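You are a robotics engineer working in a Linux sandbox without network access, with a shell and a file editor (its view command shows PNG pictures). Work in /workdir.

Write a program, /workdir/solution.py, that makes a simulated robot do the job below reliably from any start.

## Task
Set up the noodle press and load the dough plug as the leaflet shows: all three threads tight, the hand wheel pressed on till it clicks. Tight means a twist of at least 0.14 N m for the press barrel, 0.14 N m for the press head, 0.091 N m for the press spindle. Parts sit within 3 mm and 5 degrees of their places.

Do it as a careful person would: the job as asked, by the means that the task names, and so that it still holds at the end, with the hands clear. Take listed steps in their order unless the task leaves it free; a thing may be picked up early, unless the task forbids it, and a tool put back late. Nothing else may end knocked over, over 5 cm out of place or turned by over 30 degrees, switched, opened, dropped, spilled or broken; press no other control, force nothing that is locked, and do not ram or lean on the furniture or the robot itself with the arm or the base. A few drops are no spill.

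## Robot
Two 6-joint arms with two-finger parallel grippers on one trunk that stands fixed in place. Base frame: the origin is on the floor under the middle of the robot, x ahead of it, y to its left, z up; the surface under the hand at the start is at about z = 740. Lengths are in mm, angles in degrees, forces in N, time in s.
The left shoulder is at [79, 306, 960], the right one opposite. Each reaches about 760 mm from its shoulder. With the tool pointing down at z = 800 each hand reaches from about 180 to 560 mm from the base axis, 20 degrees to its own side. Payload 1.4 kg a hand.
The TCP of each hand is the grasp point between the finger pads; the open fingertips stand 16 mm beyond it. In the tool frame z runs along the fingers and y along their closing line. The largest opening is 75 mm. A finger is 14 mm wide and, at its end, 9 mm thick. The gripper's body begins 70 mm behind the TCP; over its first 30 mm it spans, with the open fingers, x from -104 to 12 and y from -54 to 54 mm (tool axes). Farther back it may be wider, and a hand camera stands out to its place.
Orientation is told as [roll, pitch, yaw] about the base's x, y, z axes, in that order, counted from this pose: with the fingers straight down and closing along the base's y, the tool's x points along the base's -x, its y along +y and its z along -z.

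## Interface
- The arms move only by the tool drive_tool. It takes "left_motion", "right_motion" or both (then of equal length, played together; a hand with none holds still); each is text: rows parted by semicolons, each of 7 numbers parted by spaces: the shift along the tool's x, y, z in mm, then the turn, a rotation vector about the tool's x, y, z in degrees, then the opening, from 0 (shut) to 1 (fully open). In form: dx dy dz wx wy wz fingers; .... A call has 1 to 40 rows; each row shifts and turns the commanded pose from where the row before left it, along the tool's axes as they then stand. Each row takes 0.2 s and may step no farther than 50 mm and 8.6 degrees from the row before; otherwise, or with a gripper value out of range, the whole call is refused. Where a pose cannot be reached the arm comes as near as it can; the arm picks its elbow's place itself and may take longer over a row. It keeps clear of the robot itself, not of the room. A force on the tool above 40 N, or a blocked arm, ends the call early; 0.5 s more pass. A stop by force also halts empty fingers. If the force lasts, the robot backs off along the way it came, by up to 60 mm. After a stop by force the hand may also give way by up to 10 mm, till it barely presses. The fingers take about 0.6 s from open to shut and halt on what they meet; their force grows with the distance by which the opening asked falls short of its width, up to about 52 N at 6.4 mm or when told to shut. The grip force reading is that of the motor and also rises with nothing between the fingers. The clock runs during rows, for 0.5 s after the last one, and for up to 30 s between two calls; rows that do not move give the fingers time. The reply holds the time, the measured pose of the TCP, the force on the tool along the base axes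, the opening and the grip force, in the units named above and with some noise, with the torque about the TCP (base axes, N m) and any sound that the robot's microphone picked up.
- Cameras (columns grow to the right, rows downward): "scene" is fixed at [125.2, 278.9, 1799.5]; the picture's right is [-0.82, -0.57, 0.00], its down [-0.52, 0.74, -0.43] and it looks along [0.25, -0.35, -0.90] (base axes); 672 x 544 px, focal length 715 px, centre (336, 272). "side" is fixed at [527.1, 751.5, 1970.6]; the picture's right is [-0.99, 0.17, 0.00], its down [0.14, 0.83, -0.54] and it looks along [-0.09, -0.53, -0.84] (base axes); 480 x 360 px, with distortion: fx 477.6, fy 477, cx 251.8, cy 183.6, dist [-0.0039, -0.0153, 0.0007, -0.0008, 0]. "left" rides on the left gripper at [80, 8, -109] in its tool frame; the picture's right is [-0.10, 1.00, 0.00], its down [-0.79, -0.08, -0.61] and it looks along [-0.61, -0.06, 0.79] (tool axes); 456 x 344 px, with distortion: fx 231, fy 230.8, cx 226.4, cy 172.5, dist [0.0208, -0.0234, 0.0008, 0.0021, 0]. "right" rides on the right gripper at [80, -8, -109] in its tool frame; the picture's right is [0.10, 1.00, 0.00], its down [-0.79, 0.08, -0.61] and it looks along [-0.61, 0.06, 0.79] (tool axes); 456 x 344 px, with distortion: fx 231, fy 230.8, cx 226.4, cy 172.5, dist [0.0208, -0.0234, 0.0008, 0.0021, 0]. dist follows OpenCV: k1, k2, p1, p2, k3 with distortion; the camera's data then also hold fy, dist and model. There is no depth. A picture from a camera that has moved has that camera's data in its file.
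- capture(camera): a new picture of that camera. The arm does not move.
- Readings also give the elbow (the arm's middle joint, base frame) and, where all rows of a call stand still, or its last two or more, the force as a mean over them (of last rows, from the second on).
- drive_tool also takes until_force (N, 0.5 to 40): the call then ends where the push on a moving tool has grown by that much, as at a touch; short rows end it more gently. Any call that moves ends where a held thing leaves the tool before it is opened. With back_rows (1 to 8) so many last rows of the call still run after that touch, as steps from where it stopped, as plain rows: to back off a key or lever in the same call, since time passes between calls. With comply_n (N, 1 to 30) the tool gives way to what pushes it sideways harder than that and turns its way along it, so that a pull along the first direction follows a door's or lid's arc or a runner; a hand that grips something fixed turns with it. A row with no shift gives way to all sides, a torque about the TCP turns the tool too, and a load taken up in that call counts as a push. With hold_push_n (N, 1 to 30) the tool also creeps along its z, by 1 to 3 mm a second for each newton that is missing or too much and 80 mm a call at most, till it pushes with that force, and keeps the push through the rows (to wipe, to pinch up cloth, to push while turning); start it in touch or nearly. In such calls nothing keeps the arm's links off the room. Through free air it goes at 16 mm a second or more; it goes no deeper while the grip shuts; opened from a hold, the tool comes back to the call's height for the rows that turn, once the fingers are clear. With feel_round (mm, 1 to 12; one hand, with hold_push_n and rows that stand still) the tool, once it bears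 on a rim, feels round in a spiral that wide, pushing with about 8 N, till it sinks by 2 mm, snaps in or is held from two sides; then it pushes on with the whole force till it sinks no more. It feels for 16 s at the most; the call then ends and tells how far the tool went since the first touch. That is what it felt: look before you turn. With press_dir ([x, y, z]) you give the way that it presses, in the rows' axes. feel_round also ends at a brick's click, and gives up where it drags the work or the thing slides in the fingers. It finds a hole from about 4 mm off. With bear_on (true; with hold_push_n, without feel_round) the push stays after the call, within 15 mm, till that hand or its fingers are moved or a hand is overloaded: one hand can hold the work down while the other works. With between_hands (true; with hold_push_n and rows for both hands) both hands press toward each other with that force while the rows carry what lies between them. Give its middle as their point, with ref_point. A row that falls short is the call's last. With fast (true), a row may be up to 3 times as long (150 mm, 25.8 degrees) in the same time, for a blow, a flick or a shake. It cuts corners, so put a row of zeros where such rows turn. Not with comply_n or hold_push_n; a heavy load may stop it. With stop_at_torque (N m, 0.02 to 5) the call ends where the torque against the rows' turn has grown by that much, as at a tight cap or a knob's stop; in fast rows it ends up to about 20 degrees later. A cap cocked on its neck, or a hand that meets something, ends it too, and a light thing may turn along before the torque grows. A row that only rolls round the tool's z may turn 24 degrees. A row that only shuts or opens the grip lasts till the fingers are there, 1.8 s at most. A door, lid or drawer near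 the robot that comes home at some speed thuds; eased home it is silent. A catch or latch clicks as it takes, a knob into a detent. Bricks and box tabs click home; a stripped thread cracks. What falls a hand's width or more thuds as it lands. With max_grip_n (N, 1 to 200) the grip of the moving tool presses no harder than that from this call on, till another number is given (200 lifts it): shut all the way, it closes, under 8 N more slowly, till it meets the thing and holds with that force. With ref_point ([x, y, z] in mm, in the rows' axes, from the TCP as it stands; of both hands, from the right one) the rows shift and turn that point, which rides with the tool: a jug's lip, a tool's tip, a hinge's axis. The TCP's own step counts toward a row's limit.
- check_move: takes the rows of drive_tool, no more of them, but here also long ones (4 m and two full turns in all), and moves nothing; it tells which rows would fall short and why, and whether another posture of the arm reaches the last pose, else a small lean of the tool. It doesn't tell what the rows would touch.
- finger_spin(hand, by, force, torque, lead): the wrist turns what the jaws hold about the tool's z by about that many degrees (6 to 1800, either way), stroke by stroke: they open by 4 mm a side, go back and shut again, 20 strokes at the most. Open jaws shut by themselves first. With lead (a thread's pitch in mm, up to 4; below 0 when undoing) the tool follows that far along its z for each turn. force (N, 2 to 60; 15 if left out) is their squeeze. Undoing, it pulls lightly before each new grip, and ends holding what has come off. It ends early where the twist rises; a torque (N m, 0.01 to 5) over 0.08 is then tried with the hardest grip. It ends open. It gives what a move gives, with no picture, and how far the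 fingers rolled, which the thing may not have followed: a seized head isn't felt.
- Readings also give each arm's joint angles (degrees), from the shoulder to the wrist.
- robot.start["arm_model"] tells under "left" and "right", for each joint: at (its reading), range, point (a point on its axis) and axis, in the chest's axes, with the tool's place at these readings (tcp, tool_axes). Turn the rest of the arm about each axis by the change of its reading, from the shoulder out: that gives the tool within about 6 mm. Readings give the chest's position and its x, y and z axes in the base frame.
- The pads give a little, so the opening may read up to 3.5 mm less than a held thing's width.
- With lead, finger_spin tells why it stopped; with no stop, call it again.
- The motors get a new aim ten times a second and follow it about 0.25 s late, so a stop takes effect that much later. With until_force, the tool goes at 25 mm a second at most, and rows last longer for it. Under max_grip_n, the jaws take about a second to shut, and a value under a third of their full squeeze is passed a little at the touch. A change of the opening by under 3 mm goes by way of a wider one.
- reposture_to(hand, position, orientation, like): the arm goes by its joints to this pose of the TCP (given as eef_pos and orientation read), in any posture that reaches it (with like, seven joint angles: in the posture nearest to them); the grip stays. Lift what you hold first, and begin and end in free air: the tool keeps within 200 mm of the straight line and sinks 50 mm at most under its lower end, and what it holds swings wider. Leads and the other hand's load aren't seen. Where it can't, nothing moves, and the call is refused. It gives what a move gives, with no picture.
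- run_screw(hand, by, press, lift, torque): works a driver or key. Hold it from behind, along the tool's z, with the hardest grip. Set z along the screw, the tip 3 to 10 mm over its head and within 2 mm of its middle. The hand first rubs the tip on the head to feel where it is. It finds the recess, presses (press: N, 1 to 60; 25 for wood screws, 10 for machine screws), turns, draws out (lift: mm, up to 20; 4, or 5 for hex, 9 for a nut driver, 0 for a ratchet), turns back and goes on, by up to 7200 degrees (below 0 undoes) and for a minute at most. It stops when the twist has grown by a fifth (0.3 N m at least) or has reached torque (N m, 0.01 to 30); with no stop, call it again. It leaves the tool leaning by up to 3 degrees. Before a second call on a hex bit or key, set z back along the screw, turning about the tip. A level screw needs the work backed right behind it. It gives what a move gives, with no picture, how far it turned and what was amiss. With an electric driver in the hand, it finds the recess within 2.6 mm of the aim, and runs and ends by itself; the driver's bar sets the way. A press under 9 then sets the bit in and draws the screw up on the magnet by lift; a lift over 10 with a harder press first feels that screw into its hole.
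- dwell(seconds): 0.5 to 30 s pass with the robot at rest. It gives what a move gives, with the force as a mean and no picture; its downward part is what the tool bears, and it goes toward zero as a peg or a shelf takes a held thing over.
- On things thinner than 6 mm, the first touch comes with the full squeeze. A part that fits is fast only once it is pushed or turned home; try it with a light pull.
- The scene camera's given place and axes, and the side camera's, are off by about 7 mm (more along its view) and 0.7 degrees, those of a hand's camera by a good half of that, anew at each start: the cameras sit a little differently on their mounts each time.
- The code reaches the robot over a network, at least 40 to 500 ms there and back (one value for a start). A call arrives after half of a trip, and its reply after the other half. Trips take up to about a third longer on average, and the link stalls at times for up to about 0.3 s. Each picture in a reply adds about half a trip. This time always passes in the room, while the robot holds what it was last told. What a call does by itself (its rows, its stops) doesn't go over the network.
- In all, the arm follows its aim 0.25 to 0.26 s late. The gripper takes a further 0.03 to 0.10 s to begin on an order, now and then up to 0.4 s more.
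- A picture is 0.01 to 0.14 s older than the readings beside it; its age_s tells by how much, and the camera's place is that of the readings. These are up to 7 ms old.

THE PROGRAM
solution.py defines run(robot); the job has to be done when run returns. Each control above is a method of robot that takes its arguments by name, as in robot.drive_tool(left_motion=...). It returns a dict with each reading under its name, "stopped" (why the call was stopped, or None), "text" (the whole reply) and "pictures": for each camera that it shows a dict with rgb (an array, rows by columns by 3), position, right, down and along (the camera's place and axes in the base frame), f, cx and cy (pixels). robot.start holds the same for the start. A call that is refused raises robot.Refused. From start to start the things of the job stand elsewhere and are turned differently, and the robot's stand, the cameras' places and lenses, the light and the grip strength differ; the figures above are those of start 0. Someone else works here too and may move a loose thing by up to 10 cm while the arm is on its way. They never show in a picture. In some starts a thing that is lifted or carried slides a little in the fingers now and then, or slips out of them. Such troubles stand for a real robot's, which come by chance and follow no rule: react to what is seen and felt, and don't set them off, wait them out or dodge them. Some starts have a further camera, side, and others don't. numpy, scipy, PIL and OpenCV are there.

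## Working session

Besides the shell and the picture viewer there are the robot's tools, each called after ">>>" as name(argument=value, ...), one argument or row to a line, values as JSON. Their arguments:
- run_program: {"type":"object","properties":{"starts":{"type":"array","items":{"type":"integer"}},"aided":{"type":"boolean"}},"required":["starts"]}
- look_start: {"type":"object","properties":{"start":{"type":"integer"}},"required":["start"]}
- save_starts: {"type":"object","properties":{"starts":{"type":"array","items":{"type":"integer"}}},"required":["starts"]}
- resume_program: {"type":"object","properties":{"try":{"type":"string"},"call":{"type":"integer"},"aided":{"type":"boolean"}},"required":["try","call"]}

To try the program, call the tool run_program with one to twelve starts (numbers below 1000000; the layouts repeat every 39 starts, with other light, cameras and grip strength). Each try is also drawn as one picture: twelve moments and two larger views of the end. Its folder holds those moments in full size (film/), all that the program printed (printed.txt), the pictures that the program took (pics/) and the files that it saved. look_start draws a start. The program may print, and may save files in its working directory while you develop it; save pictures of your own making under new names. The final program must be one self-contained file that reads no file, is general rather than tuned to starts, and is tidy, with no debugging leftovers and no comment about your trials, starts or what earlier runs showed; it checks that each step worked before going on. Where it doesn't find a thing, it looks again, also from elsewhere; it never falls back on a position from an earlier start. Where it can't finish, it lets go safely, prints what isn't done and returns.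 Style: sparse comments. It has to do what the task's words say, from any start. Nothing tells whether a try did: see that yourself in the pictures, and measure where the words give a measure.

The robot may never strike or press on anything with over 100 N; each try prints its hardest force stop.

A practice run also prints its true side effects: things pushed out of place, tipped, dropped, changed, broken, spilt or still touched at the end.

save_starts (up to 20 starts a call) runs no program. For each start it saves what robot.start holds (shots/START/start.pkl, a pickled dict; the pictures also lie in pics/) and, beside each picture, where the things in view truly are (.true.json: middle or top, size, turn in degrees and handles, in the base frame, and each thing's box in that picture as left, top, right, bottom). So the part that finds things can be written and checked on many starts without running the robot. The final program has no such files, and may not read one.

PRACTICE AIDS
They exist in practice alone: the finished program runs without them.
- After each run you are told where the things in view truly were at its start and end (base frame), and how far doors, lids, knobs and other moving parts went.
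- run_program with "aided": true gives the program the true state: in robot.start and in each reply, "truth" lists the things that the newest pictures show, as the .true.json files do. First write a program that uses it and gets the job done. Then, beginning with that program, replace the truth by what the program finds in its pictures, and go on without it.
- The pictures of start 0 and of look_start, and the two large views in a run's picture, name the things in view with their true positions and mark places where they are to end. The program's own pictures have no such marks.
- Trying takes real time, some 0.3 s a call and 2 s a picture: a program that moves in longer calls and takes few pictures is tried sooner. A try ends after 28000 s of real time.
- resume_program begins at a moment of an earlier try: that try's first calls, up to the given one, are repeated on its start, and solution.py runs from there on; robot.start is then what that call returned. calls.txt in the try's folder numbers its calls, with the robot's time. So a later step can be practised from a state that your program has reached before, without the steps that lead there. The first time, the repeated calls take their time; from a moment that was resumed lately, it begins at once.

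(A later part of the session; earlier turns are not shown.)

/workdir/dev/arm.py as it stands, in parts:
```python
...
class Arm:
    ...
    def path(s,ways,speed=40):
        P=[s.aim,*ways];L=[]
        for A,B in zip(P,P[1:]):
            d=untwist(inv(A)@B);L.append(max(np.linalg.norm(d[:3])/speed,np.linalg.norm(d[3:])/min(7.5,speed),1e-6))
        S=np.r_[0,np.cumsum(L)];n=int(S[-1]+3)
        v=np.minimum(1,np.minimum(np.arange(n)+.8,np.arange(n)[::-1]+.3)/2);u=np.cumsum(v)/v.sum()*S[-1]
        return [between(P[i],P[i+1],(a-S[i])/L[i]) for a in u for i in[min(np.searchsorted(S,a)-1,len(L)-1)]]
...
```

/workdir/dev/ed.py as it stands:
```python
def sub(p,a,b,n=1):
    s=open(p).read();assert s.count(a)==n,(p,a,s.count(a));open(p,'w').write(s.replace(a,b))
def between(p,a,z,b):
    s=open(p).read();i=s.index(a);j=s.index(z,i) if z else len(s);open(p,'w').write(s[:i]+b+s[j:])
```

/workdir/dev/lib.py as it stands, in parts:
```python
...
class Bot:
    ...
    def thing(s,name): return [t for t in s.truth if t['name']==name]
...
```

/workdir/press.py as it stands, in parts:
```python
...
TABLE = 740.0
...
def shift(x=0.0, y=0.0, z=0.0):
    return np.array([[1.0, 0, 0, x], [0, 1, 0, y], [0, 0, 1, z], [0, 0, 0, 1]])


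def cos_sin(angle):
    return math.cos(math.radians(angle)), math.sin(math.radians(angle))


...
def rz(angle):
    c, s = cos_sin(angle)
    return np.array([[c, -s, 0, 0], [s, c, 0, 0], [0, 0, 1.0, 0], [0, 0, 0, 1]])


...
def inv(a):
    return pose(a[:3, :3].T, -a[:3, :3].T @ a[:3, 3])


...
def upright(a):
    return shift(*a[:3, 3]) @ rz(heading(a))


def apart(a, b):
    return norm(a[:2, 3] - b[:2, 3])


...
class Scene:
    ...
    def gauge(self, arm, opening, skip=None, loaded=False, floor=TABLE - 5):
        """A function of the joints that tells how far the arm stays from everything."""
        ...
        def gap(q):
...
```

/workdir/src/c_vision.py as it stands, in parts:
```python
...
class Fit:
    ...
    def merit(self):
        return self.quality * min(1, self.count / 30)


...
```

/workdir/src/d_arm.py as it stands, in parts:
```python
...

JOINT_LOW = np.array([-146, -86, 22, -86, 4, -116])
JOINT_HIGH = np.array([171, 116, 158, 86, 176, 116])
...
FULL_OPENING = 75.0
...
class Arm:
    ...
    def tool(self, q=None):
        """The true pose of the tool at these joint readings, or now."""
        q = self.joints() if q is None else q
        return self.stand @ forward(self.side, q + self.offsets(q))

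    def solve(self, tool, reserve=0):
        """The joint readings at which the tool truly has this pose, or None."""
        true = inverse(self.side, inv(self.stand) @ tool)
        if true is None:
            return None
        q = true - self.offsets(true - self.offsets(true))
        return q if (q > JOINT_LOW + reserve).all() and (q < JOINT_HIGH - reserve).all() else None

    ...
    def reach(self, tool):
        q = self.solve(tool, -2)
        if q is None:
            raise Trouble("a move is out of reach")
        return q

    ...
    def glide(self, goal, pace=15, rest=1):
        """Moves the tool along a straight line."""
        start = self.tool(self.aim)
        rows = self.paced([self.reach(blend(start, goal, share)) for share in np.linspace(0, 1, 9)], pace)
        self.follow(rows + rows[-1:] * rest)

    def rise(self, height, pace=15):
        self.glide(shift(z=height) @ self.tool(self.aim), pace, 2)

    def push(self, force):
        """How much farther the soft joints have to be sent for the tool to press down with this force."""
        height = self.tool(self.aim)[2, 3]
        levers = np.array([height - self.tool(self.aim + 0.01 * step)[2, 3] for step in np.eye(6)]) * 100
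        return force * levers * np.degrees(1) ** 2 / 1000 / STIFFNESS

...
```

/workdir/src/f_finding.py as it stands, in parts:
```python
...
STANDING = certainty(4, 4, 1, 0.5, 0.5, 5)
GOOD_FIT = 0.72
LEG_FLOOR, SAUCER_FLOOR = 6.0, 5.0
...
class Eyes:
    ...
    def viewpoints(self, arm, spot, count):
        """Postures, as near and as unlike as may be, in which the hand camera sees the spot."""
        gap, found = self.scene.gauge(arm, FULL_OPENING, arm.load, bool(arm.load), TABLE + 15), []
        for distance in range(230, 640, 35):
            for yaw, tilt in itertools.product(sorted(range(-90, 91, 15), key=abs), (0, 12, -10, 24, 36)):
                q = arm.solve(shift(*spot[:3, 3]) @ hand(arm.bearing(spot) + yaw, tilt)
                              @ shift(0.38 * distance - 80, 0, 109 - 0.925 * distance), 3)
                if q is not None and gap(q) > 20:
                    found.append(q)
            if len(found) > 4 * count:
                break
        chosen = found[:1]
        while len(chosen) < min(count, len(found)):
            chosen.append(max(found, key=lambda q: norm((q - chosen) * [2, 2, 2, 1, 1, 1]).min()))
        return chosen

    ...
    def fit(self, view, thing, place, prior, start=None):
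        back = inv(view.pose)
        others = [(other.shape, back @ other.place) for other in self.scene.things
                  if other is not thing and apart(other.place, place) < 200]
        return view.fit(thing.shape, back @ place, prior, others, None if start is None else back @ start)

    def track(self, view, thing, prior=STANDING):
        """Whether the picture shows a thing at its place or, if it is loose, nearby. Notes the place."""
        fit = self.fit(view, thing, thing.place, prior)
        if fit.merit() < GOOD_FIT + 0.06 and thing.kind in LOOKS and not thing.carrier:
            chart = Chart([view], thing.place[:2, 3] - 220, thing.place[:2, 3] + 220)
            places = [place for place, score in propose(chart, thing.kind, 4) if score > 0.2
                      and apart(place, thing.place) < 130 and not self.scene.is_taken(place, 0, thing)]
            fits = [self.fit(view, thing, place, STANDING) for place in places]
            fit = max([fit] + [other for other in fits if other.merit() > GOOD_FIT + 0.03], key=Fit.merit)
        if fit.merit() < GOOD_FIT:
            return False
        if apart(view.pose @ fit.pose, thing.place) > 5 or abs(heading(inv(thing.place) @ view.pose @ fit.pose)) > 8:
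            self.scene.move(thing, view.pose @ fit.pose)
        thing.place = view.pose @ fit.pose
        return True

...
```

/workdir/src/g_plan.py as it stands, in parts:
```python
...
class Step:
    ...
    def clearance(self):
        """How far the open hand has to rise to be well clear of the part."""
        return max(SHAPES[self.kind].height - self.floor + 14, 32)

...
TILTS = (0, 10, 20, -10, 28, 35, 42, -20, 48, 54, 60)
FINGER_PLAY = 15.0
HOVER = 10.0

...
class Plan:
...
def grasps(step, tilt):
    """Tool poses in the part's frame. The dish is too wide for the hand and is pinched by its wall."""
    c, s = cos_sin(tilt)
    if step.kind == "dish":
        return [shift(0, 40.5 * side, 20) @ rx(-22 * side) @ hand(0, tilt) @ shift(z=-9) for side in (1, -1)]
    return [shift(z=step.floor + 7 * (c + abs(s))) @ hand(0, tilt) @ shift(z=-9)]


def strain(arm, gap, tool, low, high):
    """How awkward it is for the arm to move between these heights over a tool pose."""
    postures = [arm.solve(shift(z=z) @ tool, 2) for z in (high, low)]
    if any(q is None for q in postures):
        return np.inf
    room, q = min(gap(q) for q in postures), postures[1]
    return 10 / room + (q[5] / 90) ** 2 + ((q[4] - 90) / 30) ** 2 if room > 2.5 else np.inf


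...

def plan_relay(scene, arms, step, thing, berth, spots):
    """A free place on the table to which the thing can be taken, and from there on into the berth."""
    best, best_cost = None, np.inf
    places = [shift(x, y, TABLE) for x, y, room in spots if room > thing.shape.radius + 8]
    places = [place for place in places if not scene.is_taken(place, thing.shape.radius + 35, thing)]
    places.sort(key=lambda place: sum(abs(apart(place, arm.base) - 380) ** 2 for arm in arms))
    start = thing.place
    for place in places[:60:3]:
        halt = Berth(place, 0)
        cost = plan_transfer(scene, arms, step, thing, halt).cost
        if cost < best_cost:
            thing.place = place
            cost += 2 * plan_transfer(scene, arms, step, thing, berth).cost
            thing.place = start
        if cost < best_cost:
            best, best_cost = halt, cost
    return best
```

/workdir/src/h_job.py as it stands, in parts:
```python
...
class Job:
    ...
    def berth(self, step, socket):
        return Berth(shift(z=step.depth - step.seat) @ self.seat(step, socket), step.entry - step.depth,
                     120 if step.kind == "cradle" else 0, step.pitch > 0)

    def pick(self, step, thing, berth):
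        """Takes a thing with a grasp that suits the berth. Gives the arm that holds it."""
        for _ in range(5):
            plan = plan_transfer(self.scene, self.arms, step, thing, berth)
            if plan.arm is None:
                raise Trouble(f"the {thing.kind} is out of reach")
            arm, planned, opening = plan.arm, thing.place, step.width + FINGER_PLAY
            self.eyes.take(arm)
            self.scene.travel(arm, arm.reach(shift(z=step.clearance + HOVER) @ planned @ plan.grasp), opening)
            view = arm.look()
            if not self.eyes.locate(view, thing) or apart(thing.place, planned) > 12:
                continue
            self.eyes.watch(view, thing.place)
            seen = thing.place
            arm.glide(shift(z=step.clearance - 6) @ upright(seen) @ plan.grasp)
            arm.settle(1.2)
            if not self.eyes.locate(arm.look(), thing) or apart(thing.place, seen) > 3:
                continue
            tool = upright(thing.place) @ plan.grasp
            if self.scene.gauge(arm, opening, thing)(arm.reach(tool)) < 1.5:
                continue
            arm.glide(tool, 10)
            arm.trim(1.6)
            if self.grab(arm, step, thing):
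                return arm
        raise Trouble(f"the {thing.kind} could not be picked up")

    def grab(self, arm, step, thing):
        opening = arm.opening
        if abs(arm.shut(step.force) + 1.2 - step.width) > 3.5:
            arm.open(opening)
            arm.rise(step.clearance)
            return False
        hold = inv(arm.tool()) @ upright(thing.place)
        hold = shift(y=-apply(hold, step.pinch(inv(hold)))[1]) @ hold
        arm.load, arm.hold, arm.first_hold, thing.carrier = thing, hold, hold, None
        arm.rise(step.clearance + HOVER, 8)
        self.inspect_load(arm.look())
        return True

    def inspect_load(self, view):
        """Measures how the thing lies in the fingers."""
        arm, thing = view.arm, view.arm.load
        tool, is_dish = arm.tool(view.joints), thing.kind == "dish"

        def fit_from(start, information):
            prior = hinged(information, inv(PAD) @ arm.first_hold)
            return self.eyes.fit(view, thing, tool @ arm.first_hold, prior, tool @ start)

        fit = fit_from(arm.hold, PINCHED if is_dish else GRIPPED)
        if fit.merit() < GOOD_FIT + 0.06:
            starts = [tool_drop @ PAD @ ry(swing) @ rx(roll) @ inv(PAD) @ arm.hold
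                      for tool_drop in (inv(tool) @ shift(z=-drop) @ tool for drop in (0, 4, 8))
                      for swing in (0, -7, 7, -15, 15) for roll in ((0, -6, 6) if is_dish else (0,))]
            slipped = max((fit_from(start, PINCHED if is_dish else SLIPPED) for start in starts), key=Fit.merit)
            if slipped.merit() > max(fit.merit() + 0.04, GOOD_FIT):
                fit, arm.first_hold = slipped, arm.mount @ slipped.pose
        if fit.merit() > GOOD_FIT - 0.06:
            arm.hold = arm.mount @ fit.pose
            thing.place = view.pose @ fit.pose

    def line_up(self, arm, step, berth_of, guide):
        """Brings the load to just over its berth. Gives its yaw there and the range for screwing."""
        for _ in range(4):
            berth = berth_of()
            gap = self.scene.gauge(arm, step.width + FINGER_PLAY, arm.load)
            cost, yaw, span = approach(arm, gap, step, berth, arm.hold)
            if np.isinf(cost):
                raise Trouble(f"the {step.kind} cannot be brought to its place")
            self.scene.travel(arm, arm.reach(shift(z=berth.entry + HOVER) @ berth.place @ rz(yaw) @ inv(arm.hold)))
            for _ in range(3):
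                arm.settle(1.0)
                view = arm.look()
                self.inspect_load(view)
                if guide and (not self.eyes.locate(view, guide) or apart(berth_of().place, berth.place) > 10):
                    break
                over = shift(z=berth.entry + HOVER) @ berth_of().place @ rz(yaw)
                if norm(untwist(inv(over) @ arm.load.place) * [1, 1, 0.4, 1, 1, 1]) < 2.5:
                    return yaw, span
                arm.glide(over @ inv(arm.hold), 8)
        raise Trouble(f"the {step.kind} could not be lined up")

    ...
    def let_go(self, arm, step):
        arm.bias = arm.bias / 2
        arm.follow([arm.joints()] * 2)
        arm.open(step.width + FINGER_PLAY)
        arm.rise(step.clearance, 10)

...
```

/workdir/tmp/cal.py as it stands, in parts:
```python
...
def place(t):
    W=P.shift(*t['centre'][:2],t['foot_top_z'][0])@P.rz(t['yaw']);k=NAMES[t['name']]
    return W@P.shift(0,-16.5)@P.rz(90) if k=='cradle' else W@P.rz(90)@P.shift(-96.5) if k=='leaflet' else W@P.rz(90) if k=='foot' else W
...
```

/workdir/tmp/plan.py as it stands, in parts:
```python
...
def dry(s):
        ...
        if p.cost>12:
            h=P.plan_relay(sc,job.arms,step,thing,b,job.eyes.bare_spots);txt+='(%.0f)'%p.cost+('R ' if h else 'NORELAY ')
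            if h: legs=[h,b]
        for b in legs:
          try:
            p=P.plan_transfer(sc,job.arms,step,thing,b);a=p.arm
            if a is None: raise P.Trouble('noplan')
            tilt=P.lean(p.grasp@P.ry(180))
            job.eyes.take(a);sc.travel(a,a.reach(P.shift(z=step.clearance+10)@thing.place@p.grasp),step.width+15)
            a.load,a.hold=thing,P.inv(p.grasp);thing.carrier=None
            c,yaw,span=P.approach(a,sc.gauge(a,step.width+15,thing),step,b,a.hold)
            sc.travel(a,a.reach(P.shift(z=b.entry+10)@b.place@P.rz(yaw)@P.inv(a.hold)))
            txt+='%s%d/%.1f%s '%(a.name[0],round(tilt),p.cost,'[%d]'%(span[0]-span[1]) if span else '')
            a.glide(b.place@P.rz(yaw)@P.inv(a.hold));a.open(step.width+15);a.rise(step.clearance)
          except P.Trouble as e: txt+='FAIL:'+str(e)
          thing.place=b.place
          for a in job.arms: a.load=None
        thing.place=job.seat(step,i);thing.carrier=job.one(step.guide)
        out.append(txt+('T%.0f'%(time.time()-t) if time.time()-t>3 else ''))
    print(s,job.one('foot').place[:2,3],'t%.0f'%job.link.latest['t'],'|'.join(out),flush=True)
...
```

View /workdir/tmp/m.png

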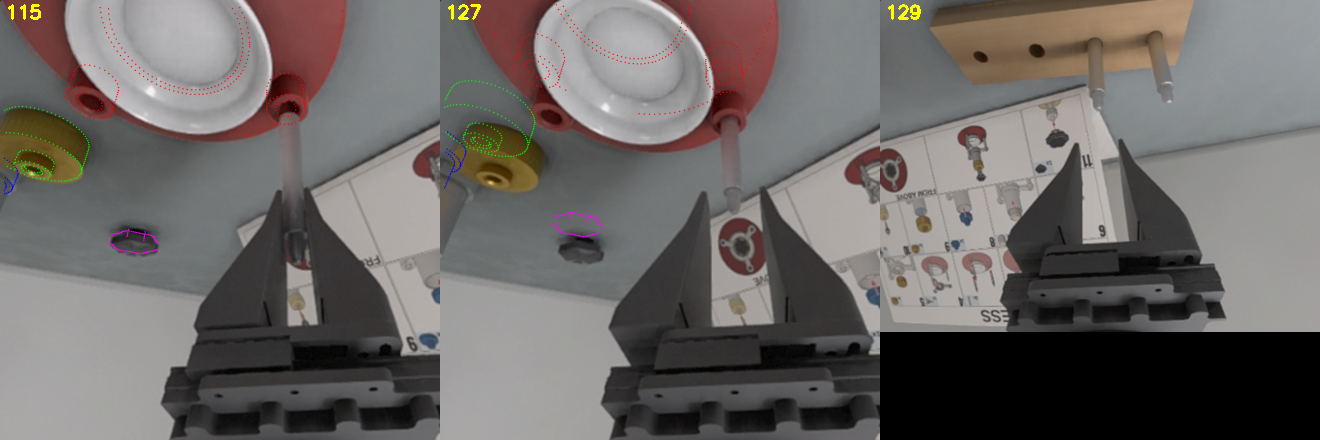

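```bash
cd /workdir; python - <<'EOF'
import sys;sys.path[:0]=['dev']
from ed import *
p='src/d_arm.py'
sub(p,'[-146, -86, 22, -86, 4, -116]','[-146, -86, 32, -86, 4, -116]')
sub(p,'''    def push(self''','''    def back_off(self, distance):
        self.glide(self.tool(self.aim) @ shift(z=-distance), 12, 2)

    def push(self''')
p='src/g_plan.py'
sub(p,'''        """How far the open hand has to rise to be well clear of the part."""''','''        """How far the open hand has to back off to be well clear of the part."""''')
between(p,'def strain(','def plan_relay(','''def strain(arm, gap, step, tool, low, high, reserve):
    """How awkward it is for the arm to move between these heights over a tool pose, and to back off from it."""
    postures = []
    for there in (shift(z=high) @ tool, tool @ shift(z=-step.clearance - HOVER), shift(z=low) @ tool):
        postures.append(arm.solve(there, reserve))
        if postures[-1] is None:
            return np.inf
    room, q = min(gap(q) for q in postures), postures[-1]
    if room < 1 + reserve / 2:
        return np.inf
    return 10 / room + (q[5] / 90) ** 2 + ((q[4] - 90) / 30) ** 2 + (max(50 - postures[0][2], 0) / 12) ** 2


def approach(arm, gap, step, berth, hold, reserve):
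    """The cost, the best yaw of the part in its berth, and the range of yaws to screw it through."""
    yaws = np.arange(0, 360, berth.period or 10)
    costs = np.array([strain(arm, gap, step, berth.place @ rz(yaw) @ inv(hold), 6, berth.entry + HOVER, reserve)
                      for yaw in yaws])
    best = costs.argmin()
    if not berth.threaded or np.isinf(costs[best]):
        return costs[best], yaws[best], None
    usable = np.roll(costs < costs[best] + 5, -best)
    first, last = yaws[best] + 10 * (usable.argmin() - 1), yaws[best] - 10 * usable[::-1].argmin()
    if first - last < 40:
        return np.inf, None, None
    return costs[best] + 200 / (first - last), min(first, max(yaws[best], last + 120)), (first, last)


def plan_transfer(scene, arms, step, thing, berth):
    """The easiest way to take a thing and put it into a berth with one grasp."""
    best = Plan(np.inf)
    yaws = range(30, 390, 60) if thing.kind == "wheel" else range(0, 360, 15)
    gaps = {arm: scene.gauge(arm, step.width + FINGER_PLAY, thing) for arm in arms}
    for tilt, arm in itertools.product(TILTS, arms):
        for grasp in grasps(step, tilt) if (tilt / 22) ** 2 < best.cost else ():
            putting = None
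            for yaw in yaws:
                cost = (tilt / 22) ** 2 + strain(arm, gaps[arm], step, thing.place @ rz(yaw) @ grasp, 0, LIFT, 3)
                if cost < best.cost and (putting is None or berth.period):
                    putting = approach(arm, gaps[arm], step, berth, inv(rz(yaw) @ grasp), 4)[0]
                if cost < best.cost and cost + putting < best.cost:
                    best = Plan(cost + putting, arm, rz(yaw) @ grasp)
    return best


''')
sub(p,'HOVER = 10.0','HOVER, LIFT = 10.0, 38.0')
p='src/h_job.py'
sub(p,'arm.reach(shift(z=step.clearance + HOVER) @ planned @ plan.grasp)','arm.reach(planned @ plan.grasp @ shift(z=-step.clearance - HOVER))')
sub(p,'arm.glide(shift(z=step.clearance - 6) @ upright(seen) @ plan.grasp)','arm.glide(upright(seen) @ plan.grasp @ shift(z=6 - step.clearance))')
sub(p,'''            arm.rise(step.clearance)
''','''            arm.back_off(step.clearance)
''')
sub(p,'arm.rise(step.clearance + HOVER, 8)','arm.rise(LIFT, 8)')
sub(p,'arm.rise(step.clearance, 10)','arm.back_off(step.clearance)')
sub(p,'approach(arm, gap, step, berth, arm.hold)','approach(arm, gap, step, berth, arm.hold, 0)')
sub(p,'if fit.merit() > GOOD_FIT - 0.06:','if fit.merit() > FAIR_FIT:')
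p='src/f_finding.py'
sub(p,'GOOD_FIT = 0.72','GOOD_FIT, FAIR_FIT = 0.72, 0.6')
sub(p,'''        gap, found = self.scene.gauge(arm, FULL_OPENING, arm.load, bool(arm.load), TABLE + 15), []
''','''        gap, found = self.scene.gauge(arm, FULL_OPENING, arm.load, bool(arm.load), TABLE + 15), []
        c, s = cos_sin(10 if arm.load else 22)
''')
sub(p,'shift(0.38 * distance - 80, 0, 109 - 0.925 * distance)','shift(s * distance - 80, 0, 109 - c * distance)')
between(p,'        if fit.merit() < GOOD_FIT:\n            return False','        if apart(view.pose @ fit.pose, thing.place) > 5','''        if fit.merit() < (FAIR_FIT if apart(view.pose @ fit.pose, thing.place) < 3 else GOOD_FIT):
            return False
''')
p='tmp/plan.py'
sub(p,"P.shift(z=step.clearance+10)@thing.place@p.grasp","thing.place@p.grasp@P.shift(z=-step.clearance-10)")
sub(p,"a.load,a.hold=thing,P.inv(p.grasp);thing.carrier=None","a.glide(thing.place@p.grasp);a.load,a.hold=thing,P.inv(p.grasp);thing.carrier=None;a.rise(P.LIFT)")
sub(p,"step,b,a.hold)","step,b,a.hold,0)")
sub(p,"a.rise(step.clearance)","a.back_off(step.clearance)")
sub(p,"        out.append(txt+","        if p.cost>6 or 'R' in txt or 'FAIL' in txt: out.append(txt+")
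EOF
python build.py hook trace wraps
(OMP_NUM_THREADS=1 python tmp/plan.py $(seq 0 19) > tmp/p1.txt 2>&1 &  OMP_NUM_THREADS=1 python tmp/plan.py $(seq 20 38) > tmp/p2.txt 2>&1; wait); cat tmp/p1.txt tmp/p2.txt | awk 'NF>5'
```

```text
8 [ 483. -173.] t262 head r42/8.0[140] |spin (12)R l42/4.4 r28/4.2[110] T16
14 [393. -55.] t243 spin l28/6.6[90] 
18 [523.  21.] t236 head r35/7.1[70] |spin l35/6.7[70] 
19 [ 322. -137.] t232 spin r28/6.4[140] 
25 [ 394. -226.] t247 spin l60/11.9[80] 
31 [ 403. -166.] t248 spin l54/10.0[90] 
33 [380. -11.] t261 head (inf)R r10/3.2 r20/4.1[150] T27
37 [415.  49.] t250 spin l42/8.2[130] 
```

>>> run_program(
  starts=[3,0,5],
  aided=true,
)

```text
start 3: the program ran to its end; ended at 1018 s after 514 calls; force stops 0; side effects: none; picture: runs/028_start3/film.png
truly, at the start (base frame, mm): press foot middle [300.0, -40.0, 756.0], turned 88.0 degrees; noodle dish middle [294.0, 192.0, 754.0], turned 100.0 degrees; press leg middle [470.0, 243.0, 790.0], turned -99.0 degrees; press leg middle [462.0, 194.0, 790.0], turned -99.0 degrees; press leg middle [454.0, 145.0, 790.0], turned -99.0 degrees; press cradle middle [295.0, 343.0, 748.0], turned 20.0 degrees; noodle die middle [448.0, 25.0, 749.0], turned 106.0 degrees; dough plug middle [381.0, -448.0, 760.0], turned -166.0 degrees; piston middle [356.0, -297.0, 755.0], turned -99.0 degrees; press barrel middle [473.0, -350.0, 778.0], turned -48.0 degrees; press head middle [452.0, -129.0, 757.0], turned 126.0 degrees; press spindle middle [351.0, 97.0, 767.0], turned 127.0 degrees; hand wheel middle [324.0, -179.0, 753.0], turned 81.0 degrees; pin rack middle [458.0, 169.0, 753.0], turned -99.0 degrees; dough saucer middle [264.0, -430.0, 747.0], turned -90.0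 degrees; leaflet middle [616.0, -20.0, 873.0], turned -90.0 degrees
truly, at the end (base frame, mm): press foot middle [300.0, -40.0, 756.0], turned 88.0 degrees; noodle dish middle [301.0, -39.0, 768.0], turned 65.0 degrees; press leg middle [234.0, -38.0, 798.0], turned -140.0 degrees; press leg middle [335.0, 15.0, 798.0], turned -134.0 degrees; press leg middle [331.0, -99.0, 798.0], turned -156.0 degrees; press cradle middle [309.0, -26.0, 837.0], turned -32.0 degrees; noodle die middle [300.0, -40.0, 846.0], turned 114.0 degrees; piston middle [300.0, -41.0, 910.0], turned -41.0 degrees; press barrel middle [300.0, -40.0, 875.0], turned 9.0 degrees; press head middle [300.0, -41.0, 923.0], turned 155.0 degrees; press spindle middle [300.0, -41.0, 954.0], turned -167.0 degrees; hand wheel middle [318.0, -176.0, 753.0], turned 84.0 degrees; dough saucer middle [264.0, -430.0, 747.0], turned -90.0 degrees; chilli paste pot middle [244.0, 505.0, 753.0], turned -90.0 degrees; pot cap middle [334.0, 505.0, 745.0], turned -90.0 degrees; thumb nut middle [439.0, 510.0, 748.0], turned -90.0 degrees
Traceback (most recent call last):
  File "solution.py", line 1424, in run
    try: _run(L)
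         ~~~~^^^
  File "solution.py", line 1404, in run
    Job(robot).assemble()
    ~~~~~~~~~~~~~~~~~~~^^
  File "solution.py", line 1398, in assemble
    self.fit_part(step, self.one(step.kind))
    ~~~~~~~~~~~~~^^^^^^^^^^^^^^^^^^^^^^^^^^^
  File "solution.py", line 1455, in f
    try: r = old(*a, **k)
             ~~~^^^^^^^^^
  File "solution.py", line 1385, in fit_part
    arm = self.pick(step, thing, berth_of())
  File "solution.py", line 1202, in pick
    raise Trouble(f"the {thing.kind} could not be picked up")
<run_path>.Trouble: the wheel could not be picked up

cpu 72 calls 515

start 0: the program ran to its end; ended at 498 s after 258 calls; force stops 0; side effects: none; picture: runs/028_start0/film.png
truly, at the start (base frame, mm): press foot middle [457.0, -86.0, 756.0], turned -77.0 degrees; noodle dish middle [419.0, 141.0, 754.0], turned -158.0 degrees; press leg middle [581.0, 226.0, 790.0], turned -102.0 degrees; press leg middle [571.0, 177.0, 790.0], turned -102.0 degrees; press leg middle [561.0, 128.0, 790.0], turned -102.0 degrees; press cradle middle [447.0, 354.0, 748.0], turned 168.0 degrees; noodle die middle [323.0, -229.0, 749.0], turned -102.0 degrees; dough plug middle [307.0, -378.0, 760.0], turned 117.0 degrees; piston middle [310.0, -304.0, 755.0], turned 23.0 degrees; press barrel middle [395.0, -324.0, 778.0], turned 10.0 degrees; press head middle [428.0, -244.0, 757.0], turned 6.0 degrees; press spindle middle [313.0, 32.0, 767.0], turned 55.0 degrees; hand wheel middle [553.0, -372.0, 753.0], turned -79.0 degrees; chilli paste pot middle [344.0, 505.0, 753.0], turned -90.0 degrees; dough saucer middle [364.0, -430.0, 747.0], turned -90.0 degrees; pot cap middle [434.0, 505.0, 745.0], turned -90.0 degrees
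truly, at the end (base frame, mm): press foot middle [457.0, -86.0, 756.0], turned -77.0 degrees; noodle dish middle [455.0, -85.0, 768.0], turned 124.0 degrees; press leg middle [412.0, -37.0, 799.0], turned -138.0 degrees; press leg middle [437.0, -149.0, 798.0], turned -146.0 degrees; press leg middle [521.0, -71.0, 799.0], turned -132.0 degrees; press cradle middle [452.0, -102.0, 837.0], turned 163.0 degrees; noodle die middle [456.0, -86.0, 846.0], turned -89.0 degrees; dough plug middle [307.0, -378.0, 760.0], turned 117.0 degrees; piston middle [310.0, -304.0, 755.0], turned 23.0 degrees; press barrel middle [606.0, -286.0, 767.0], turned -135.0 degrees; press head middle [428.0, -243.0, 757.0], turned 6.0 degrees; press spindle middle [313.0, 32.0, 767.0], turned 55.0 degrees; hand wheel middle [553.0, -372.0, 753.0], turned -79.0 degrees; chilli paste pot middle [344.0, 505.0, 753.0], turned -90.0 degrees; leaflet middle [730.0, -60.0, 873.0], turned -89.0 degrees; pot cap middle [434.0, 505.0, 745.0], turned -90.0 degrees
.py", line 1386, in fit_part
    self.put(arm, step, berth_of, self.one(step.guide))
    ~~~~~~~~^^^^^^^^^^^^^^^^^^^^^^^^^^^^^^^^^^^^^^^^^^^
  File "solution.py", line 1350, in put
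    yaw, span = self.line_up(arm, step, berth_of, guide)
                ~~~~~~~~~~~~^^^^^^^^^^^^^^^^^^^^^^^^^^^^
  File "solution.py", line 1455, in f
    try: r = old(*a, **k)
             ~~~^^^^^^^^^
  File "solution.py", line 1246, in line_up
    self.scene.travel(arm, arm.reach(shift(z=berth.entry + HOVER) @ berth.place @ rz(yaw) @ inv(arm.hold)))
    ~~~~~~~~~~~~~~~~~^^^^^^^^^^^^^^^^^^^^^^^^^^^^^^^^^^^^^^^^^^^^^^^^^^^^^^^^^^^^^^^^^^^^^^^^^^^^^^^^^^^^^^
  File "solution.py", line 734, in travel
    arm.follow([row for a, b in zip(stops, stops[1:]) for row in arm.paced(np.linspace(a, b, 9), 40)]
    ~~~~~~~~~~^^^^^^^^^^^^^^^^^^^^^^^^^^^^^^^^^^^^^^^^^^^^^^^^^^^^^^^^^^^^^^^^^^^^^^^^^^^^^^^^^^^^^^^
               + [goal] * 3, opening)
               ^^^^^^^^^^^^^^^^^^^^^^
  File "solution.py", line 609, in follow
    raise Trouble(f"the {self.name} arm {stopped}")
<run_path>.Trouble: the right arm stopped in row 10 (right hand): the held thing left the tool; the commanded pose is now the measured one

cpu 59 calls 259

start 5: the program ran to its end; ended at 484 s after 235 calls; force stops 0; side effects: none; picture: runs/028_start5/film.png
truly, at the start (base frame, mm): press foot middle [354.0, 15.0, 756.0], turned -91.0 degrees; noodle dish middle [293.0, 185.0, 754.0], turned -109.0 degrees; press leg middle [521.0, 278.0, 790.0], turned -92.0 degrees; press leg middle [520.0, 228.0, 790.0], turned -92.0 degrees; press leg middle [518.0, 178.0, 790.0], turned -92.0 degrees; press cradle middle [334.0, 350.0, 748.0], turned 132.0 degrees; noodle die middle [454.0, -335.0, 749.0], turned 26.0 degrees; dough plug middle [443.0, -223.0, 760.0], turned -62.0 degrees; piston middle [535.0, 57.0, 755.0], turned 0.0 degrees; press barrel middle [391.0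, -137.0, 778.0], turned -8.0 degrees; press head middle [501.0, -103.0, 757.0], turned -67.0 degrees; press spindle middle [546.0, 387.0, 767.0], turned 59.0 degrees; hand wheel middle [401.0, 166.0, 753.0], turned 164.0 degrees; chilli paste pot middle [294.0, 605.0, 753.0], turned -90.0 degrees; pot cap middle [384.0, 605.0, 745.0], turned -90.0 degrees; dough saucer middle [314.0, -330.0, 747.0], turned -90.0 degrees
truly, at the end (base frame, mm): press foot middle [354.0, 15.0, 756.0], turned -91.0 degrees; noodle dish middle [354.0, 16.0, 768.0], turned -89.0 degrees; press leg middle [322.0, 73.0, 798.0], turned -121.0 degrees; press leg middle [320.0, -41.0, 798.0], turned -101.0 degrees; press leg middle [420.0, 14.0, 798.0], turned -41.0 degrees; press cradle middle [346.0, 29.0, 837.0], turned 29.0 degrees; noodle die middle [354.0, 15.0, 846.0], turned 74.0 degrees; dough plug middle [443.0, -223.0, 760.0], turned -62.0 degrees; piston middle [535.0, 57.0, 755.0], turned 0.0 degrees; press barrel middle [299.0, -173.0, 767.0], turned -76.0 degrees; press head middle [501.0, -103.0, 757.0], turned -67.0 degrees; press spindle middle [546.0, 387.0, 767.0], turned 59.0 degrees; hand wheel middle [401.0, 166.0, 753.0], turned 164.0 degrees; leaflet middle [688.0, 40.0, 873.0], turned -90.0 degrees; pin rack middle [519.0, 203.0, 753.0], turned -92.0 degrees; chilli paste pot middle [294.0, 605.0, 753.0], turned -90.0 degrees
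n.py", line 1386, in fit_part
    self.put(arm, step, berth_of, self.one(step.guide))
    ~~~~~~~~^^^^^^^^^^^^^^^^^^^^^^^^^^^^^^^^^^^^^^^^^^^
  File "solution.py", line 1350, in put
    yaw, span = self.line_up(arm, step, berth_of, guide)
                ~~~~~~~~~~~~^^^^^^^^^^^^^^^^^^^^^^^^^^^^
  File "solution.py", line 1455, in f
    try: r = old(*a, **k)
             ~~~^^^^^^^^^
  File "solution.py", line 1246, in line_up
    self.scene.travel(arm, arm.reach(shift(z=berth.entry + HOVER) @ berth.place @ rz(yaw) @ inv(arm.hold)))
    ~~~~~~~~~~~~~~~~~^^^^^^^^^^^^^^^^^^^^^^^^^^^^^^^^^^^^^^^^^^^^^^^^^^^^^^^^^^^^^^^^^^^^^^^^^^^^^^^^^^^^^^
  File "solution.py", line 734, in travel
    arm.follow([row for a, b in zip(stops, stops[1:]) for row in arm.paced(np.linspace(a, b, 9), 40)]
    ~~~~~~~~~~^^^^^^^^^^^^^^^^^^^^^^^^^^^^^^^^^^^^^^^^^^^^^^^^^^^^^^^^^^^^^^^^^^^^^^^^^^^^^^^^^^^^^^^
               + [goal] * 3, opening)
               ^^^^^^^^^^^^^^^^^^^^^^
  File "solution.py", line 609, in follow
    raise Trouble(f"the {self.name} arm {stopped}")
<run_path>.Trouble: the right arm stopped in row 7 (right hand): the held thing left the tool; the commanded pose is now the measured one

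cpu 57 calls 236
```

```bash
cd /workdir; for s in 0 5; do grep -A100 "= barrel" runs/028_start$s/trace.txt | cut -c1-170; done; grep -A300 "= barrel" runs/028_start3/trace.txt | grep -v "track\|  load" | cut -c1-175
```

```text
 246  475.1 fit_part ======== barrel cpu58
 248  480.0   track barrel True q0.81/294 [399.1 -326.9 740.2] y0 l0.4 true[395 -324 740] t0 err[4.1 -2.9 0.2]
 248  480.0   track head True q0.85/200 [433.5 -245.8 740.5] y0 l0.2 true[428 -244 740] t0 err[5.5 -1.8 0.5]
 248  480.0   track saucer True q0.84/84 [366.3 -432.3 736.6] y-0 l0.8 true[364 -430 740] t0 err[2.3 -2.3 -3.4]
 248  480.0   track wheel True q0.83/59 [561.3 -375.8 740.9] y39 l0.6 true[553 -372 740] t0 err[8.3 -3.8 0.9]
 252  486.4   track barrel True q0.78/294 [399.2 -326.1 740.1] y0 l0.4 true[395 -324 740] t0 err[4.2 -2.1 0.1]
 253  489.0 grab right tilt20 q[-5 20 125 17 88 -4] left[0.6 0.7 1.5 0.2 -0.2 -0.3]
 255  491.7   shut 48.3 F[-1 -1 0] Mz0.02 w48.3 z801.3
 257  494.2   load None q0.76/225 best0.77 of 16 d [0.5 0.3 -0.2 0.1 -0.5 -0.0] [388.0 -325.2 768.0] y0 l1.7 true[385 -324 766] t2 err[3.0 -1.2 2.0]
 257  494.2   grab True F[-0 -1 -3] Mz-0.01 w48.3 z829.6
 258  497.8     play 20 ng left the tool; the commanded pose is now the measured one F[5 1 2] Mz-0.07 w16.5 z1001.7 q5 -24 lag[0.0 0.0 0.0 0.0 0.0 0.0] true[606 -286 733]
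 258  497.8 line_up TROUBLE the right arm stopped in row 10 (right hand): the held thing left the tool; the commanded pose is now the measured one
 258  497.8 fit_part TROUBLE the right arm stopped in row 10 (right hand): the held thing left the tool; the commanded pose is now the measured one
 223  461.4 fit_part ======== barrel cpu55
 225  466.1   track barrel True q0.80/292 [376.9 -139.2 741.7] y0 l0.5 true[391 -137 740] t0 err[-14.1 -2.2 1.7]
 225  466.1   track foot True q0.76/240 [342.2 16.4 739.5] y-2 l0.3 true[354 15 740] t0 err[-11.8 1.4 -0.5]
 225  466.1   track head True q0.84/158 [489.6 -105.0 739.5] y0 l0.1 true[501 -103 740] t0 err[-11.4 -2.0 -0.5]
 225  466.1   track plug True q0.85/141 [428.5 -225.0 741.2] y0 l0.2 true[443 -223 740] t0 err[-14.5 -2.0 1.2]
 228  471.2   track barrel True q0.79/291 [377.0 -137.6 741.5] y0 l0.6 true[391 -137 740] t0 err[-14.0 -0.6 1.5]
 230  475.6 grab right tilt10 q[27 30 108 29 89 -1] left[-0.4 0.2 -0.7 -0.0 -0.2 0.0]
 232  478.4   shut 48.8 F[0 -0 0] Mz-0.01 w48.8 z798.9
 234  480.9   load None q0.73/220 best0.73 of 16 d [0.5 0.6 -1.5 0.0 0.2 -0.0] [370.7 -140.3 768.3] y0 l1.8 true[386 -140 767] t2 err[-15.3 -0.3 1.3]
 234  480.9   grab True F[-0 1 -4] Mz0.01 w48.8 z827.6
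 235  484.0     play 17 ng left the tool; the commanded pose is now the measured one F[7 4 2] Mz0.04 w24.7 z937.2 q5 -3 lag[0.0 0.0 0.0 0.0 0.0 0.0] true[299 -173 726] t9
 235  484.0 line_up TROUBLE the right arm stopped in row 7 (right hand): the held thing left the tool; the commanded pose is now the measured one
 235  484.0 fit_part TROUBLE the right arm stopped in row 7 (right hand): the held thing left the tool; the commanded pose is now the measured one
 224  424.0 fit_part ======== barrel cpu56
 233  442.2 grab right tilt0 q[-7 49 76 53 88 -3] left[-0.4 -0.6 -0.6 0.1 -0.2 0.3]
 235  444.6   shut 49.1 F[1 0 0] Mz-0.01 w49.1 z796.5
 237  447.0   grab True F[-0 -0 -4] Mz-0.02 w49.1 z821.7
 245  462.7   line_up (np.int64(360), (np.int64(470), np.int64(240))) q[49 27 84 68 88 -5] bias[-0.2 -1.2 -0.2 0.8 0.1 -0.4]
 251  476.6   sink True off[0.2 -0.4 0.3] F[1 -0 -1] Mz-0.02 w49.1 z898.8 true[300 -40 843] t0 err[-9.3 -4.1 0.3]
 252  480.0   feel_round r2.0 f3.0 F[-0 2 -0] Mz0.00 w49.1 z898.6 true[300 -40 843] t0 err[-9.5 -3.6 0.1] 
 253  484.6     play 18  F[3 3 0] Mz0.07 w49.1 z898.0 q5 106 lag[0.3 0.7 0.3 -0.5 -0.0 0.2] true[300 -41 842] t0 err[-8.0 -3.7 0.5]
 259  498.3   shut 48.9 F[1 1 1] Mz-0.01 w48.9 z898.9
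 260  508.8     play 33  F[-2 -2 3] Mz0.03 w48.7 z896.5 q5 106 lag[0.4 0.7 0.4 0.3 -0.2 0.8] true[299 -39 840] t0 err[-7.9 -5.3 1.0]
 265  520.9   shut 48.6 F[0 1 0] Mz-0.03 w48.6 z896.3
 266  529.9     play 33  F[5 4 2] Mz0.10 w48.6 z894.7 q5 106 lag[0.3 -0.0 0.3 -0.2 -0.1 0.6] true[300 -40 838] t0 err[-8.0 -5.2 1.3]
 270  540.5   shut 48.9 F[2 2 0] Mz0.02 w48.9 z893.1
 271  547.3     play 33 the amount asked; the commanded pose is now the measured one F[-0 -1 -0] Mz0.03 w48.9 z892.2 q5 22 lag[0.0 0.0 0.0 0.0 0.0 0.0] true[299 -40 837] t0 er
 272  548.3     play 2  F[3 2 0] Mz0.16 w48.9 z892.5 q5 23 lag[-0.0 -0.2 0.3 -0.0 -0.2 0.7] true[299 -40 837] t0 err[-7.0 -4.0 0.1]
 273  549.3     play 2  F[1 1 -0] Mz0.27 w48.9 z892.5 q5 24 lag[-0.1 -0.2 0.3 0.0 -0.2 1.5] true[299 -40 837] t0 err[-6.9 -4.1 0.0]
 274  550.3     play 2  F[1 0 0] Mz0.26 w48.9 z892.4 q5 26 lag[-0.1 -0.2 0.3 -0.1 -0.2 1.5] true[299 -40 837] t0 err[-7.2 -4.4 -0.0]
 275  551.3     play 2  F[1 1 -0] Mz0.27 w48.9 z892.4 q5 28 lag[-0.0 -0.3 0.5 -0.2 -0.1 1.5] true[299 -40 837] t0 err[-7.1 -4.3 -0.1]
 276  552.3     play 2  F[1 1 0] Mz0.27 w48.8 z892.4 q5 30 lag[-0.1 -0.3 0.4 -0.2 -0.2 1.5] true[299 -40 837] t0 err[-7.1 -4.3 -0.0]
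 277  553.8     play 2  F[-2 -1 1] Mz0.26 w48.3 z892.0 q5 31 lag[-0.0 -0.4 0.4 -0.1 -0.1 1.7] true[299 -40 837] t0 err[-7.1 -4.6 -0.5]
 278  554.8     play 2  F[6 4 2] Mz0.48 w48.3 z892.3 q5 32 lag[-0.1 -0.2 0.3 0.1 -0.2 2.3] true[299 -40 837] t0 err[-6.8 -4.3 -0.1]
 279  556.0   screw 729.6402337750292 true[299 -41 837] t0 err[-7.7 -2.6 29.1]
 283  560.3   check q0.78/283 [-0.0 -0.5 -0.0 -0.5 0.9 0.0] true[301 -39 837] t0 err[-10.4 -5.0 0.0]
 283  560.3 fit_part ======== plug cpu59
 291  576.2 grab right tilt0 q[-24 39 100 39 89 -19] left[-0.5 0.2 -0.3 -0.1 0.1 0.1]
 293  579.2   shut 36.6 F[0 0 -1] Mz0.07 w36.6 z777.3
 295  581.6   grab True F[-1 -1 -1] Mz-0.06 w36.6 z811.8
 299  591.7   line_up (np.int64(30), None) q[47 26 76 76 88 4] bias[0.1 -0.2 -0.1 0.1 -0.1 -0.2]
 304  604.7   sink True off[0.4 1.1 -1.4] F[1 0 -0] Mz0.00 w36.6 z931.1 true[300 -39 895] t1 err[-8.5 -3.9 -0.5]
 308  608.7   check q0.83/68 [1.1 1.0 -1.3 -0.6 1.4 -0.0] true[300 -38 855] t0 err[-8.7 -6.0 0.9]
 308  608.7 fit_part ======== piston cpu61
 316  623.8 grab right tilt0 q[-1 29 118 32 88 4] left[-1.3 0.1 -0.4 -0.0 0.1 -0.3]
 318  626.8   shut 16.6 F[1 0 -1] Mz0.03 w16.6 z776.7
 320  629.1   grab True F[4 -1 -2] Mz-0.02 w16.6 z814.3
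 324  638.6   line_up (np.int64(40), None) q[48 27 75 78 88 -5] bias[0.2 -0.2 0.0 0.0 0.0 -0.2]
 329  651.6   sink True off[-0.4 0.8 -0.8] F[1 0 0] Mz0.04 w16.6 z932.6 true[300 -40 896] t1 err[-9.0 -3.6 0.7]
 333  656.2   check q0.71/78 [-0.8 -0.8 -0.1 -2.6 4.7 0.0] true[300 -40 895] t0 err[-8.6 -4.5 0.4]
 333  656.2 fit_part ======== head cpu63
 341  670.8 grab right tilt10 q[23 45 91 32 87 -2] left[0.9 0.8 2.7 0.1 0.2 -0.1]
 343  673.4   shut 57.4 F[-1 -2 -0] Mz0.02 w57.4 z764.8
 345  675.8   grab True F[0 0 -4] Mz0.01 w57.4 z790.3
 350  686.8   line_up (np.int64(10), (np.int64(120), np.int64(-110))) q[47 17 91 61 86 -5] bias[0.2 -1.0 -0.2 -0.1 0.3 -0.1]
 355  696.2   sink True off[-1.1 0.6 -0.8] F[1 1 -1] Mz0.05 w57.7 z936.8 true[300 -39 912] t0 err[-9.2 -3.7 0.7]
 356  699.6   feel_round r2.0 f3.0 F[-0 -0 0] Mz-0.03 w57.7 z936.4 true[300 -39 912] t0 err[-8.7 -4.1 0.3] 
 357  703.8     play 18  F[2 1 1] Mz0.04 w57.7 z935.4 q5 111 lag[-0.2 0.2 0.6 0.0 -0.1 0.2] true[301 -38 911] t0 err[-9.1 -3.8 0.3]
 362  716.3   shut 57.9 F[-1 -0 1] Mz0.02 w57.9 z938.4
 363  724.7     play 33  F[1 0 4] Mz0.09 w57.9 z936.0 q5 111 lag[0.0 0.7 0.6 -0.2 -0.3 0.7] true[300 -40 909] t0 err[-8.3 -3.7 2.9]
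 367  735.5   shut 57.8 F[-1 -0 -1] Mz-0.01 w57.8 z934.9
 368  743.1     play 33  F[5 5 3] Mz0.11 w57.8 z933.1 q5 111 lag[-0.3 0.2 -0.2 0.0 -0.3 0.3] true[299 -40 907] t0 err[-8.4 -3.4 2.0]
 372  753.7   shut 57.4 F[1 1 -1] Mz0.03 w57.4 z932.9
 373  759.7     play 33 the amount asked; the commanded pose is now the measured one F[0 -1 -0] Mz-0.03 w57.4 z931.4 q5 20 lag[0.0 0.0 0.0 0.0 0.0 0.0] true[299 -40 906] t0 er
 375  761.7     play 2  F[0 -1 1] Mz0.27 w57.4 z931.8 q5 22 lag[-0.1 0.2 -0.2 0.1 0.1 1.3] true[299 -39 906] t0 err[-7.6 -4.8 1.8]
 376  762.7     play 2  F[-1 -2 -0] Mz0.22 w57.4 z932.1 q5 24 lag[-0.2 0.1 -0.0 -0.2 0.1 1.6] true[299 -40 906] t0 err[-7.8 -4.2 2.1]
 377  763.7     play 2  F[1 0 0] Mz0.27 w57.4 z932.2 q5 26 lag[-0.2 -0.0 0.2 -0.4 -0.1 1.2] true[299 -40 906] t0 err[-7.9 -4.1 2.2]
 378  764.7     play 2  F[3 1 0] Mz0.30 w57.4 z932.3 q5 28 lag[-0.2 0.2 -0.0 -0.2 -0.1 1.1] true[299 -40 906] t0 err[-8.0 -4.3 2.3]
 379  765.7     play 2  F[1 -1 0] Mz0.44 w57.4 z932.2 q5 29 lag[-0.2 -0.0 0.2 -0.4 0.1 2.2] true[299 -40 906] t0 err[-7.9 -4.5 2.2]
 380  766.9   screw 723.5345016533265 true[300 -40 906] t0 err[-7.6 -4.4 17.6]
 384  771.1   check q0.82/206 [-0.1 1.0 -1.1 0.3 -0.1 -0.0] true[301 -39 906] t0 err[-9.0 -4.2 1.5]
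 384  771.1 fit_part ======== spindle cpu66
 392  786.5 grab right tilt20 q[55 48 80 31 96 29] left[0.8 -0.0 0.5 0.2 -0.0 -0.3]
 394  788.9   shut 24.8 F[0 2 1] Mz0.00 w24.8 z785.8
 396  791.3   grab True F[0 -1 -2] Mz-0.02 w24.8 z814.0
 400  800.3   line_up (np.int64(70), (np.int64(90), np.int64(-50))) q[45 11 86 68 73 -42] bias[0.0 -0.2 -0.1 -0.1 -0.2 -0.3]
 403  806.5   sink True off[-0.8 -0.7 -2.0] F[1 2 0] Mz-0.01 w24.7 z983.6 true[300 -39 939] t0 err[-8.7 -3.2 -0.6]
 404  809.9   feel_round r2.0 f3.0 F[-0 0 2] Mz-0.01 w24.7 z983.3 true[301 -40 938] t0 err[-9.3 -2.6 0.1] 
 405  814.1     play 18  F[-2 -2 -2] Mz0.06 w24.7 z981.9 q5 79 lag[0.2 0.1 0.6 0.1 0.2 0.3] true[300 -39 937] t0 err[-7.5 -3.9 -0.3]
 409  822.2   shut 25.0 F[0 0 1] Mz0.03 w25.0 z985.8
 410  827.0     play 21  F[-3 -5 0] Mz0.06 w25.0 z983.6 q5 79 lag[-0.0 0.6 0.7 -0.1 -0.6 0.3] true[301 -39 936] t0 err[-7.0 -4.7 2.4]
 415  836.9   shut 25.0 F[-1 -1 0] Mz0.00 w25.0 z983.9
 416  841.7     play 21  F[-3 -5 -0] Mz0.10 w25.0 z982.3 q5 79 lag[0.1 0.2 0.0 -0.3 -0.6 0.4] true[300 -40 934] t0 err[-6.5 -4.6 3.1]
 420  850.0   shut 24.6 F[-1 -0 0] Mz-0.01 w24.6 z981.6
 421  855.6     play 21  F[-1 -2 -1] Mz0.04 w24.6 z980.2 q5 79 lag[-0.0 -0.0 0.2 -0.4 -0.6 0.6] true[300 -40 933] t0 err[-7.1 -4.0 2.1]
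 425  863.8   shut 24.8 F[-3 -2 1] Mz0.00 w24.8 z979.4
 426  869.4     play 21  F[1 -0 0] Mz0.05 w24.8 z978.1 q5 79 lag[-0.0 -0.0 0.0 -0.3 -0.5 0.5] true[299 -40 931] t0 err[-6.4 -3.9 1.9]
 430  877.4   shut 24.5 F[-1 -0 0] Mz0.04 w24.5 z978.1
 431  882.2     play 21  F[-3 -4 -1] Mz0.09 w24.5 z976.5 q5 80 lag[0.0 -0.3 0.3 -0.5 -0.5 0.3] true[300 -39 929] t0 err[-7.1 -4.6 2.4]
 436  891.7   shut 25.0 F[-1 -0 0] Mz0.00 w25.0 z977.3
 437  897.3     play 21  F[-0 -1 -0] Mz0.03 w25.0 z975.6 q5 79 lag[0.2 0.2 -0.1 -0.0 -0.4 0.8] true[300 -40 928] t0 err[-6.5 -4.3 2.5]
 441  905.5   shut 24.3 F[-2 -0 -0] Mz-0.01 w24.3 z974.6
 442  911.1     play 21 the amount asked; the commanded pose is now the measured one F[0 0 -0] Mz0.04 w24.3 z973.4 q5 65 lag[0.0 0.0 0.0 0.0 0.0 0.0] true[300 -39 927] t0 err[
 443  912.1     play 2  F[1 0 1] Mz0.13 w24.3 z973.4 q5 66 lag[0.0 0.1 -0.2 0.1 -0.4 1.3] true[299 -40 927] t0 err[-6.3 -4.2 1.2]
 444  913.1     play 2  F[1 1 2] Mz0.26 w24.3 z973.5 q5 67 lag[-0.0 0.2 -0.3 0.2 -0.3 1.9] true[299 -40 927] t0 err[-6.6 -4.1 1.4]
 445  914.1     play 2  F[-2 -2 -0] Mz0.28 w24.3 z973.3 q5 70 lag[0.0 0.2 -0.3 0.0 -0.3 1.5] true[299 -40 927] t0 err[-6.7 -4.5 1.2]
 446  915.4   screw 1087.043076374638 true[299 -39 927] t0 err[-6.2 -4.0 26.1]
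 450  919.6   check q0.83/98 [0.5 -1.1 -0.6 1.0 -0.6 -0.0] true[300 -39 927] t0 err[-7.8 -2.2 1.5]
 450  919.6 fit_part ======== wheel cpu68
 461  940.5 grab right tilt22 q[22 15 141 3 77 -23] left[6.7 0.1 3.5 0.3 1.7 0.0]
 463  942.9   shut 52.1 F[-8 -7 18] Mz0.32 w52.1 z774.2
 465  945.9   grab False F[2 -0 0] Mz-0.03 w64.2 z788.0
 476  963.1 grab right tilt22 q[22 15 141 4 76 -26] left[7.0 1.0 1.9 0.4 1.7 0.1]
 478  965.6   shut 52.3 F[-4 -7 17] Mz0.27 w52.3 z773.5
 480  968.9   grab False F[1 1 -1] Mz0.02 w64.2 z787.5
 487  979.3 grab right tilt20 q[23 15 141 4 77 -26] left[-1.3 -0.6 0.8 0.0 -0.1 -0.3]
 489  981.9   shut 52.2 F[0 -0 0] Mz0.03 w52.2 z768.9
 491  984.9   grab False F[1 1 -1] Mz-0.04 w64.3 z798.2
 498  995.1 grab right tilt20 q[23 16 141 4 78 -26] left[-0.8 -0.8 -0.5 -0.1 -0.2 -0.1]
 500  997.5   shut 52.4 F[-0 0 2] Mz0.01 w52.4 z768.1
 502 1000.5   grab False F[-1 0 -0] Mz-0.03 w64.4 z798.3
 510 1012.3 grab right tilt20 q[23 15 142 4 77 -26] left[-1.0 0.3 1.5 0.2 -0.0 0.0]
 512 1014.9   shut 52.1 F[-1 -1 0] Mz0.01 w52.1 z769.0
 514 1017.9   grab False F[-0 -0 -1] Mz-0.03 w64.2 z797.1
 514 1017.9 fit_part TROUBLE the wheel could not be picked up
```

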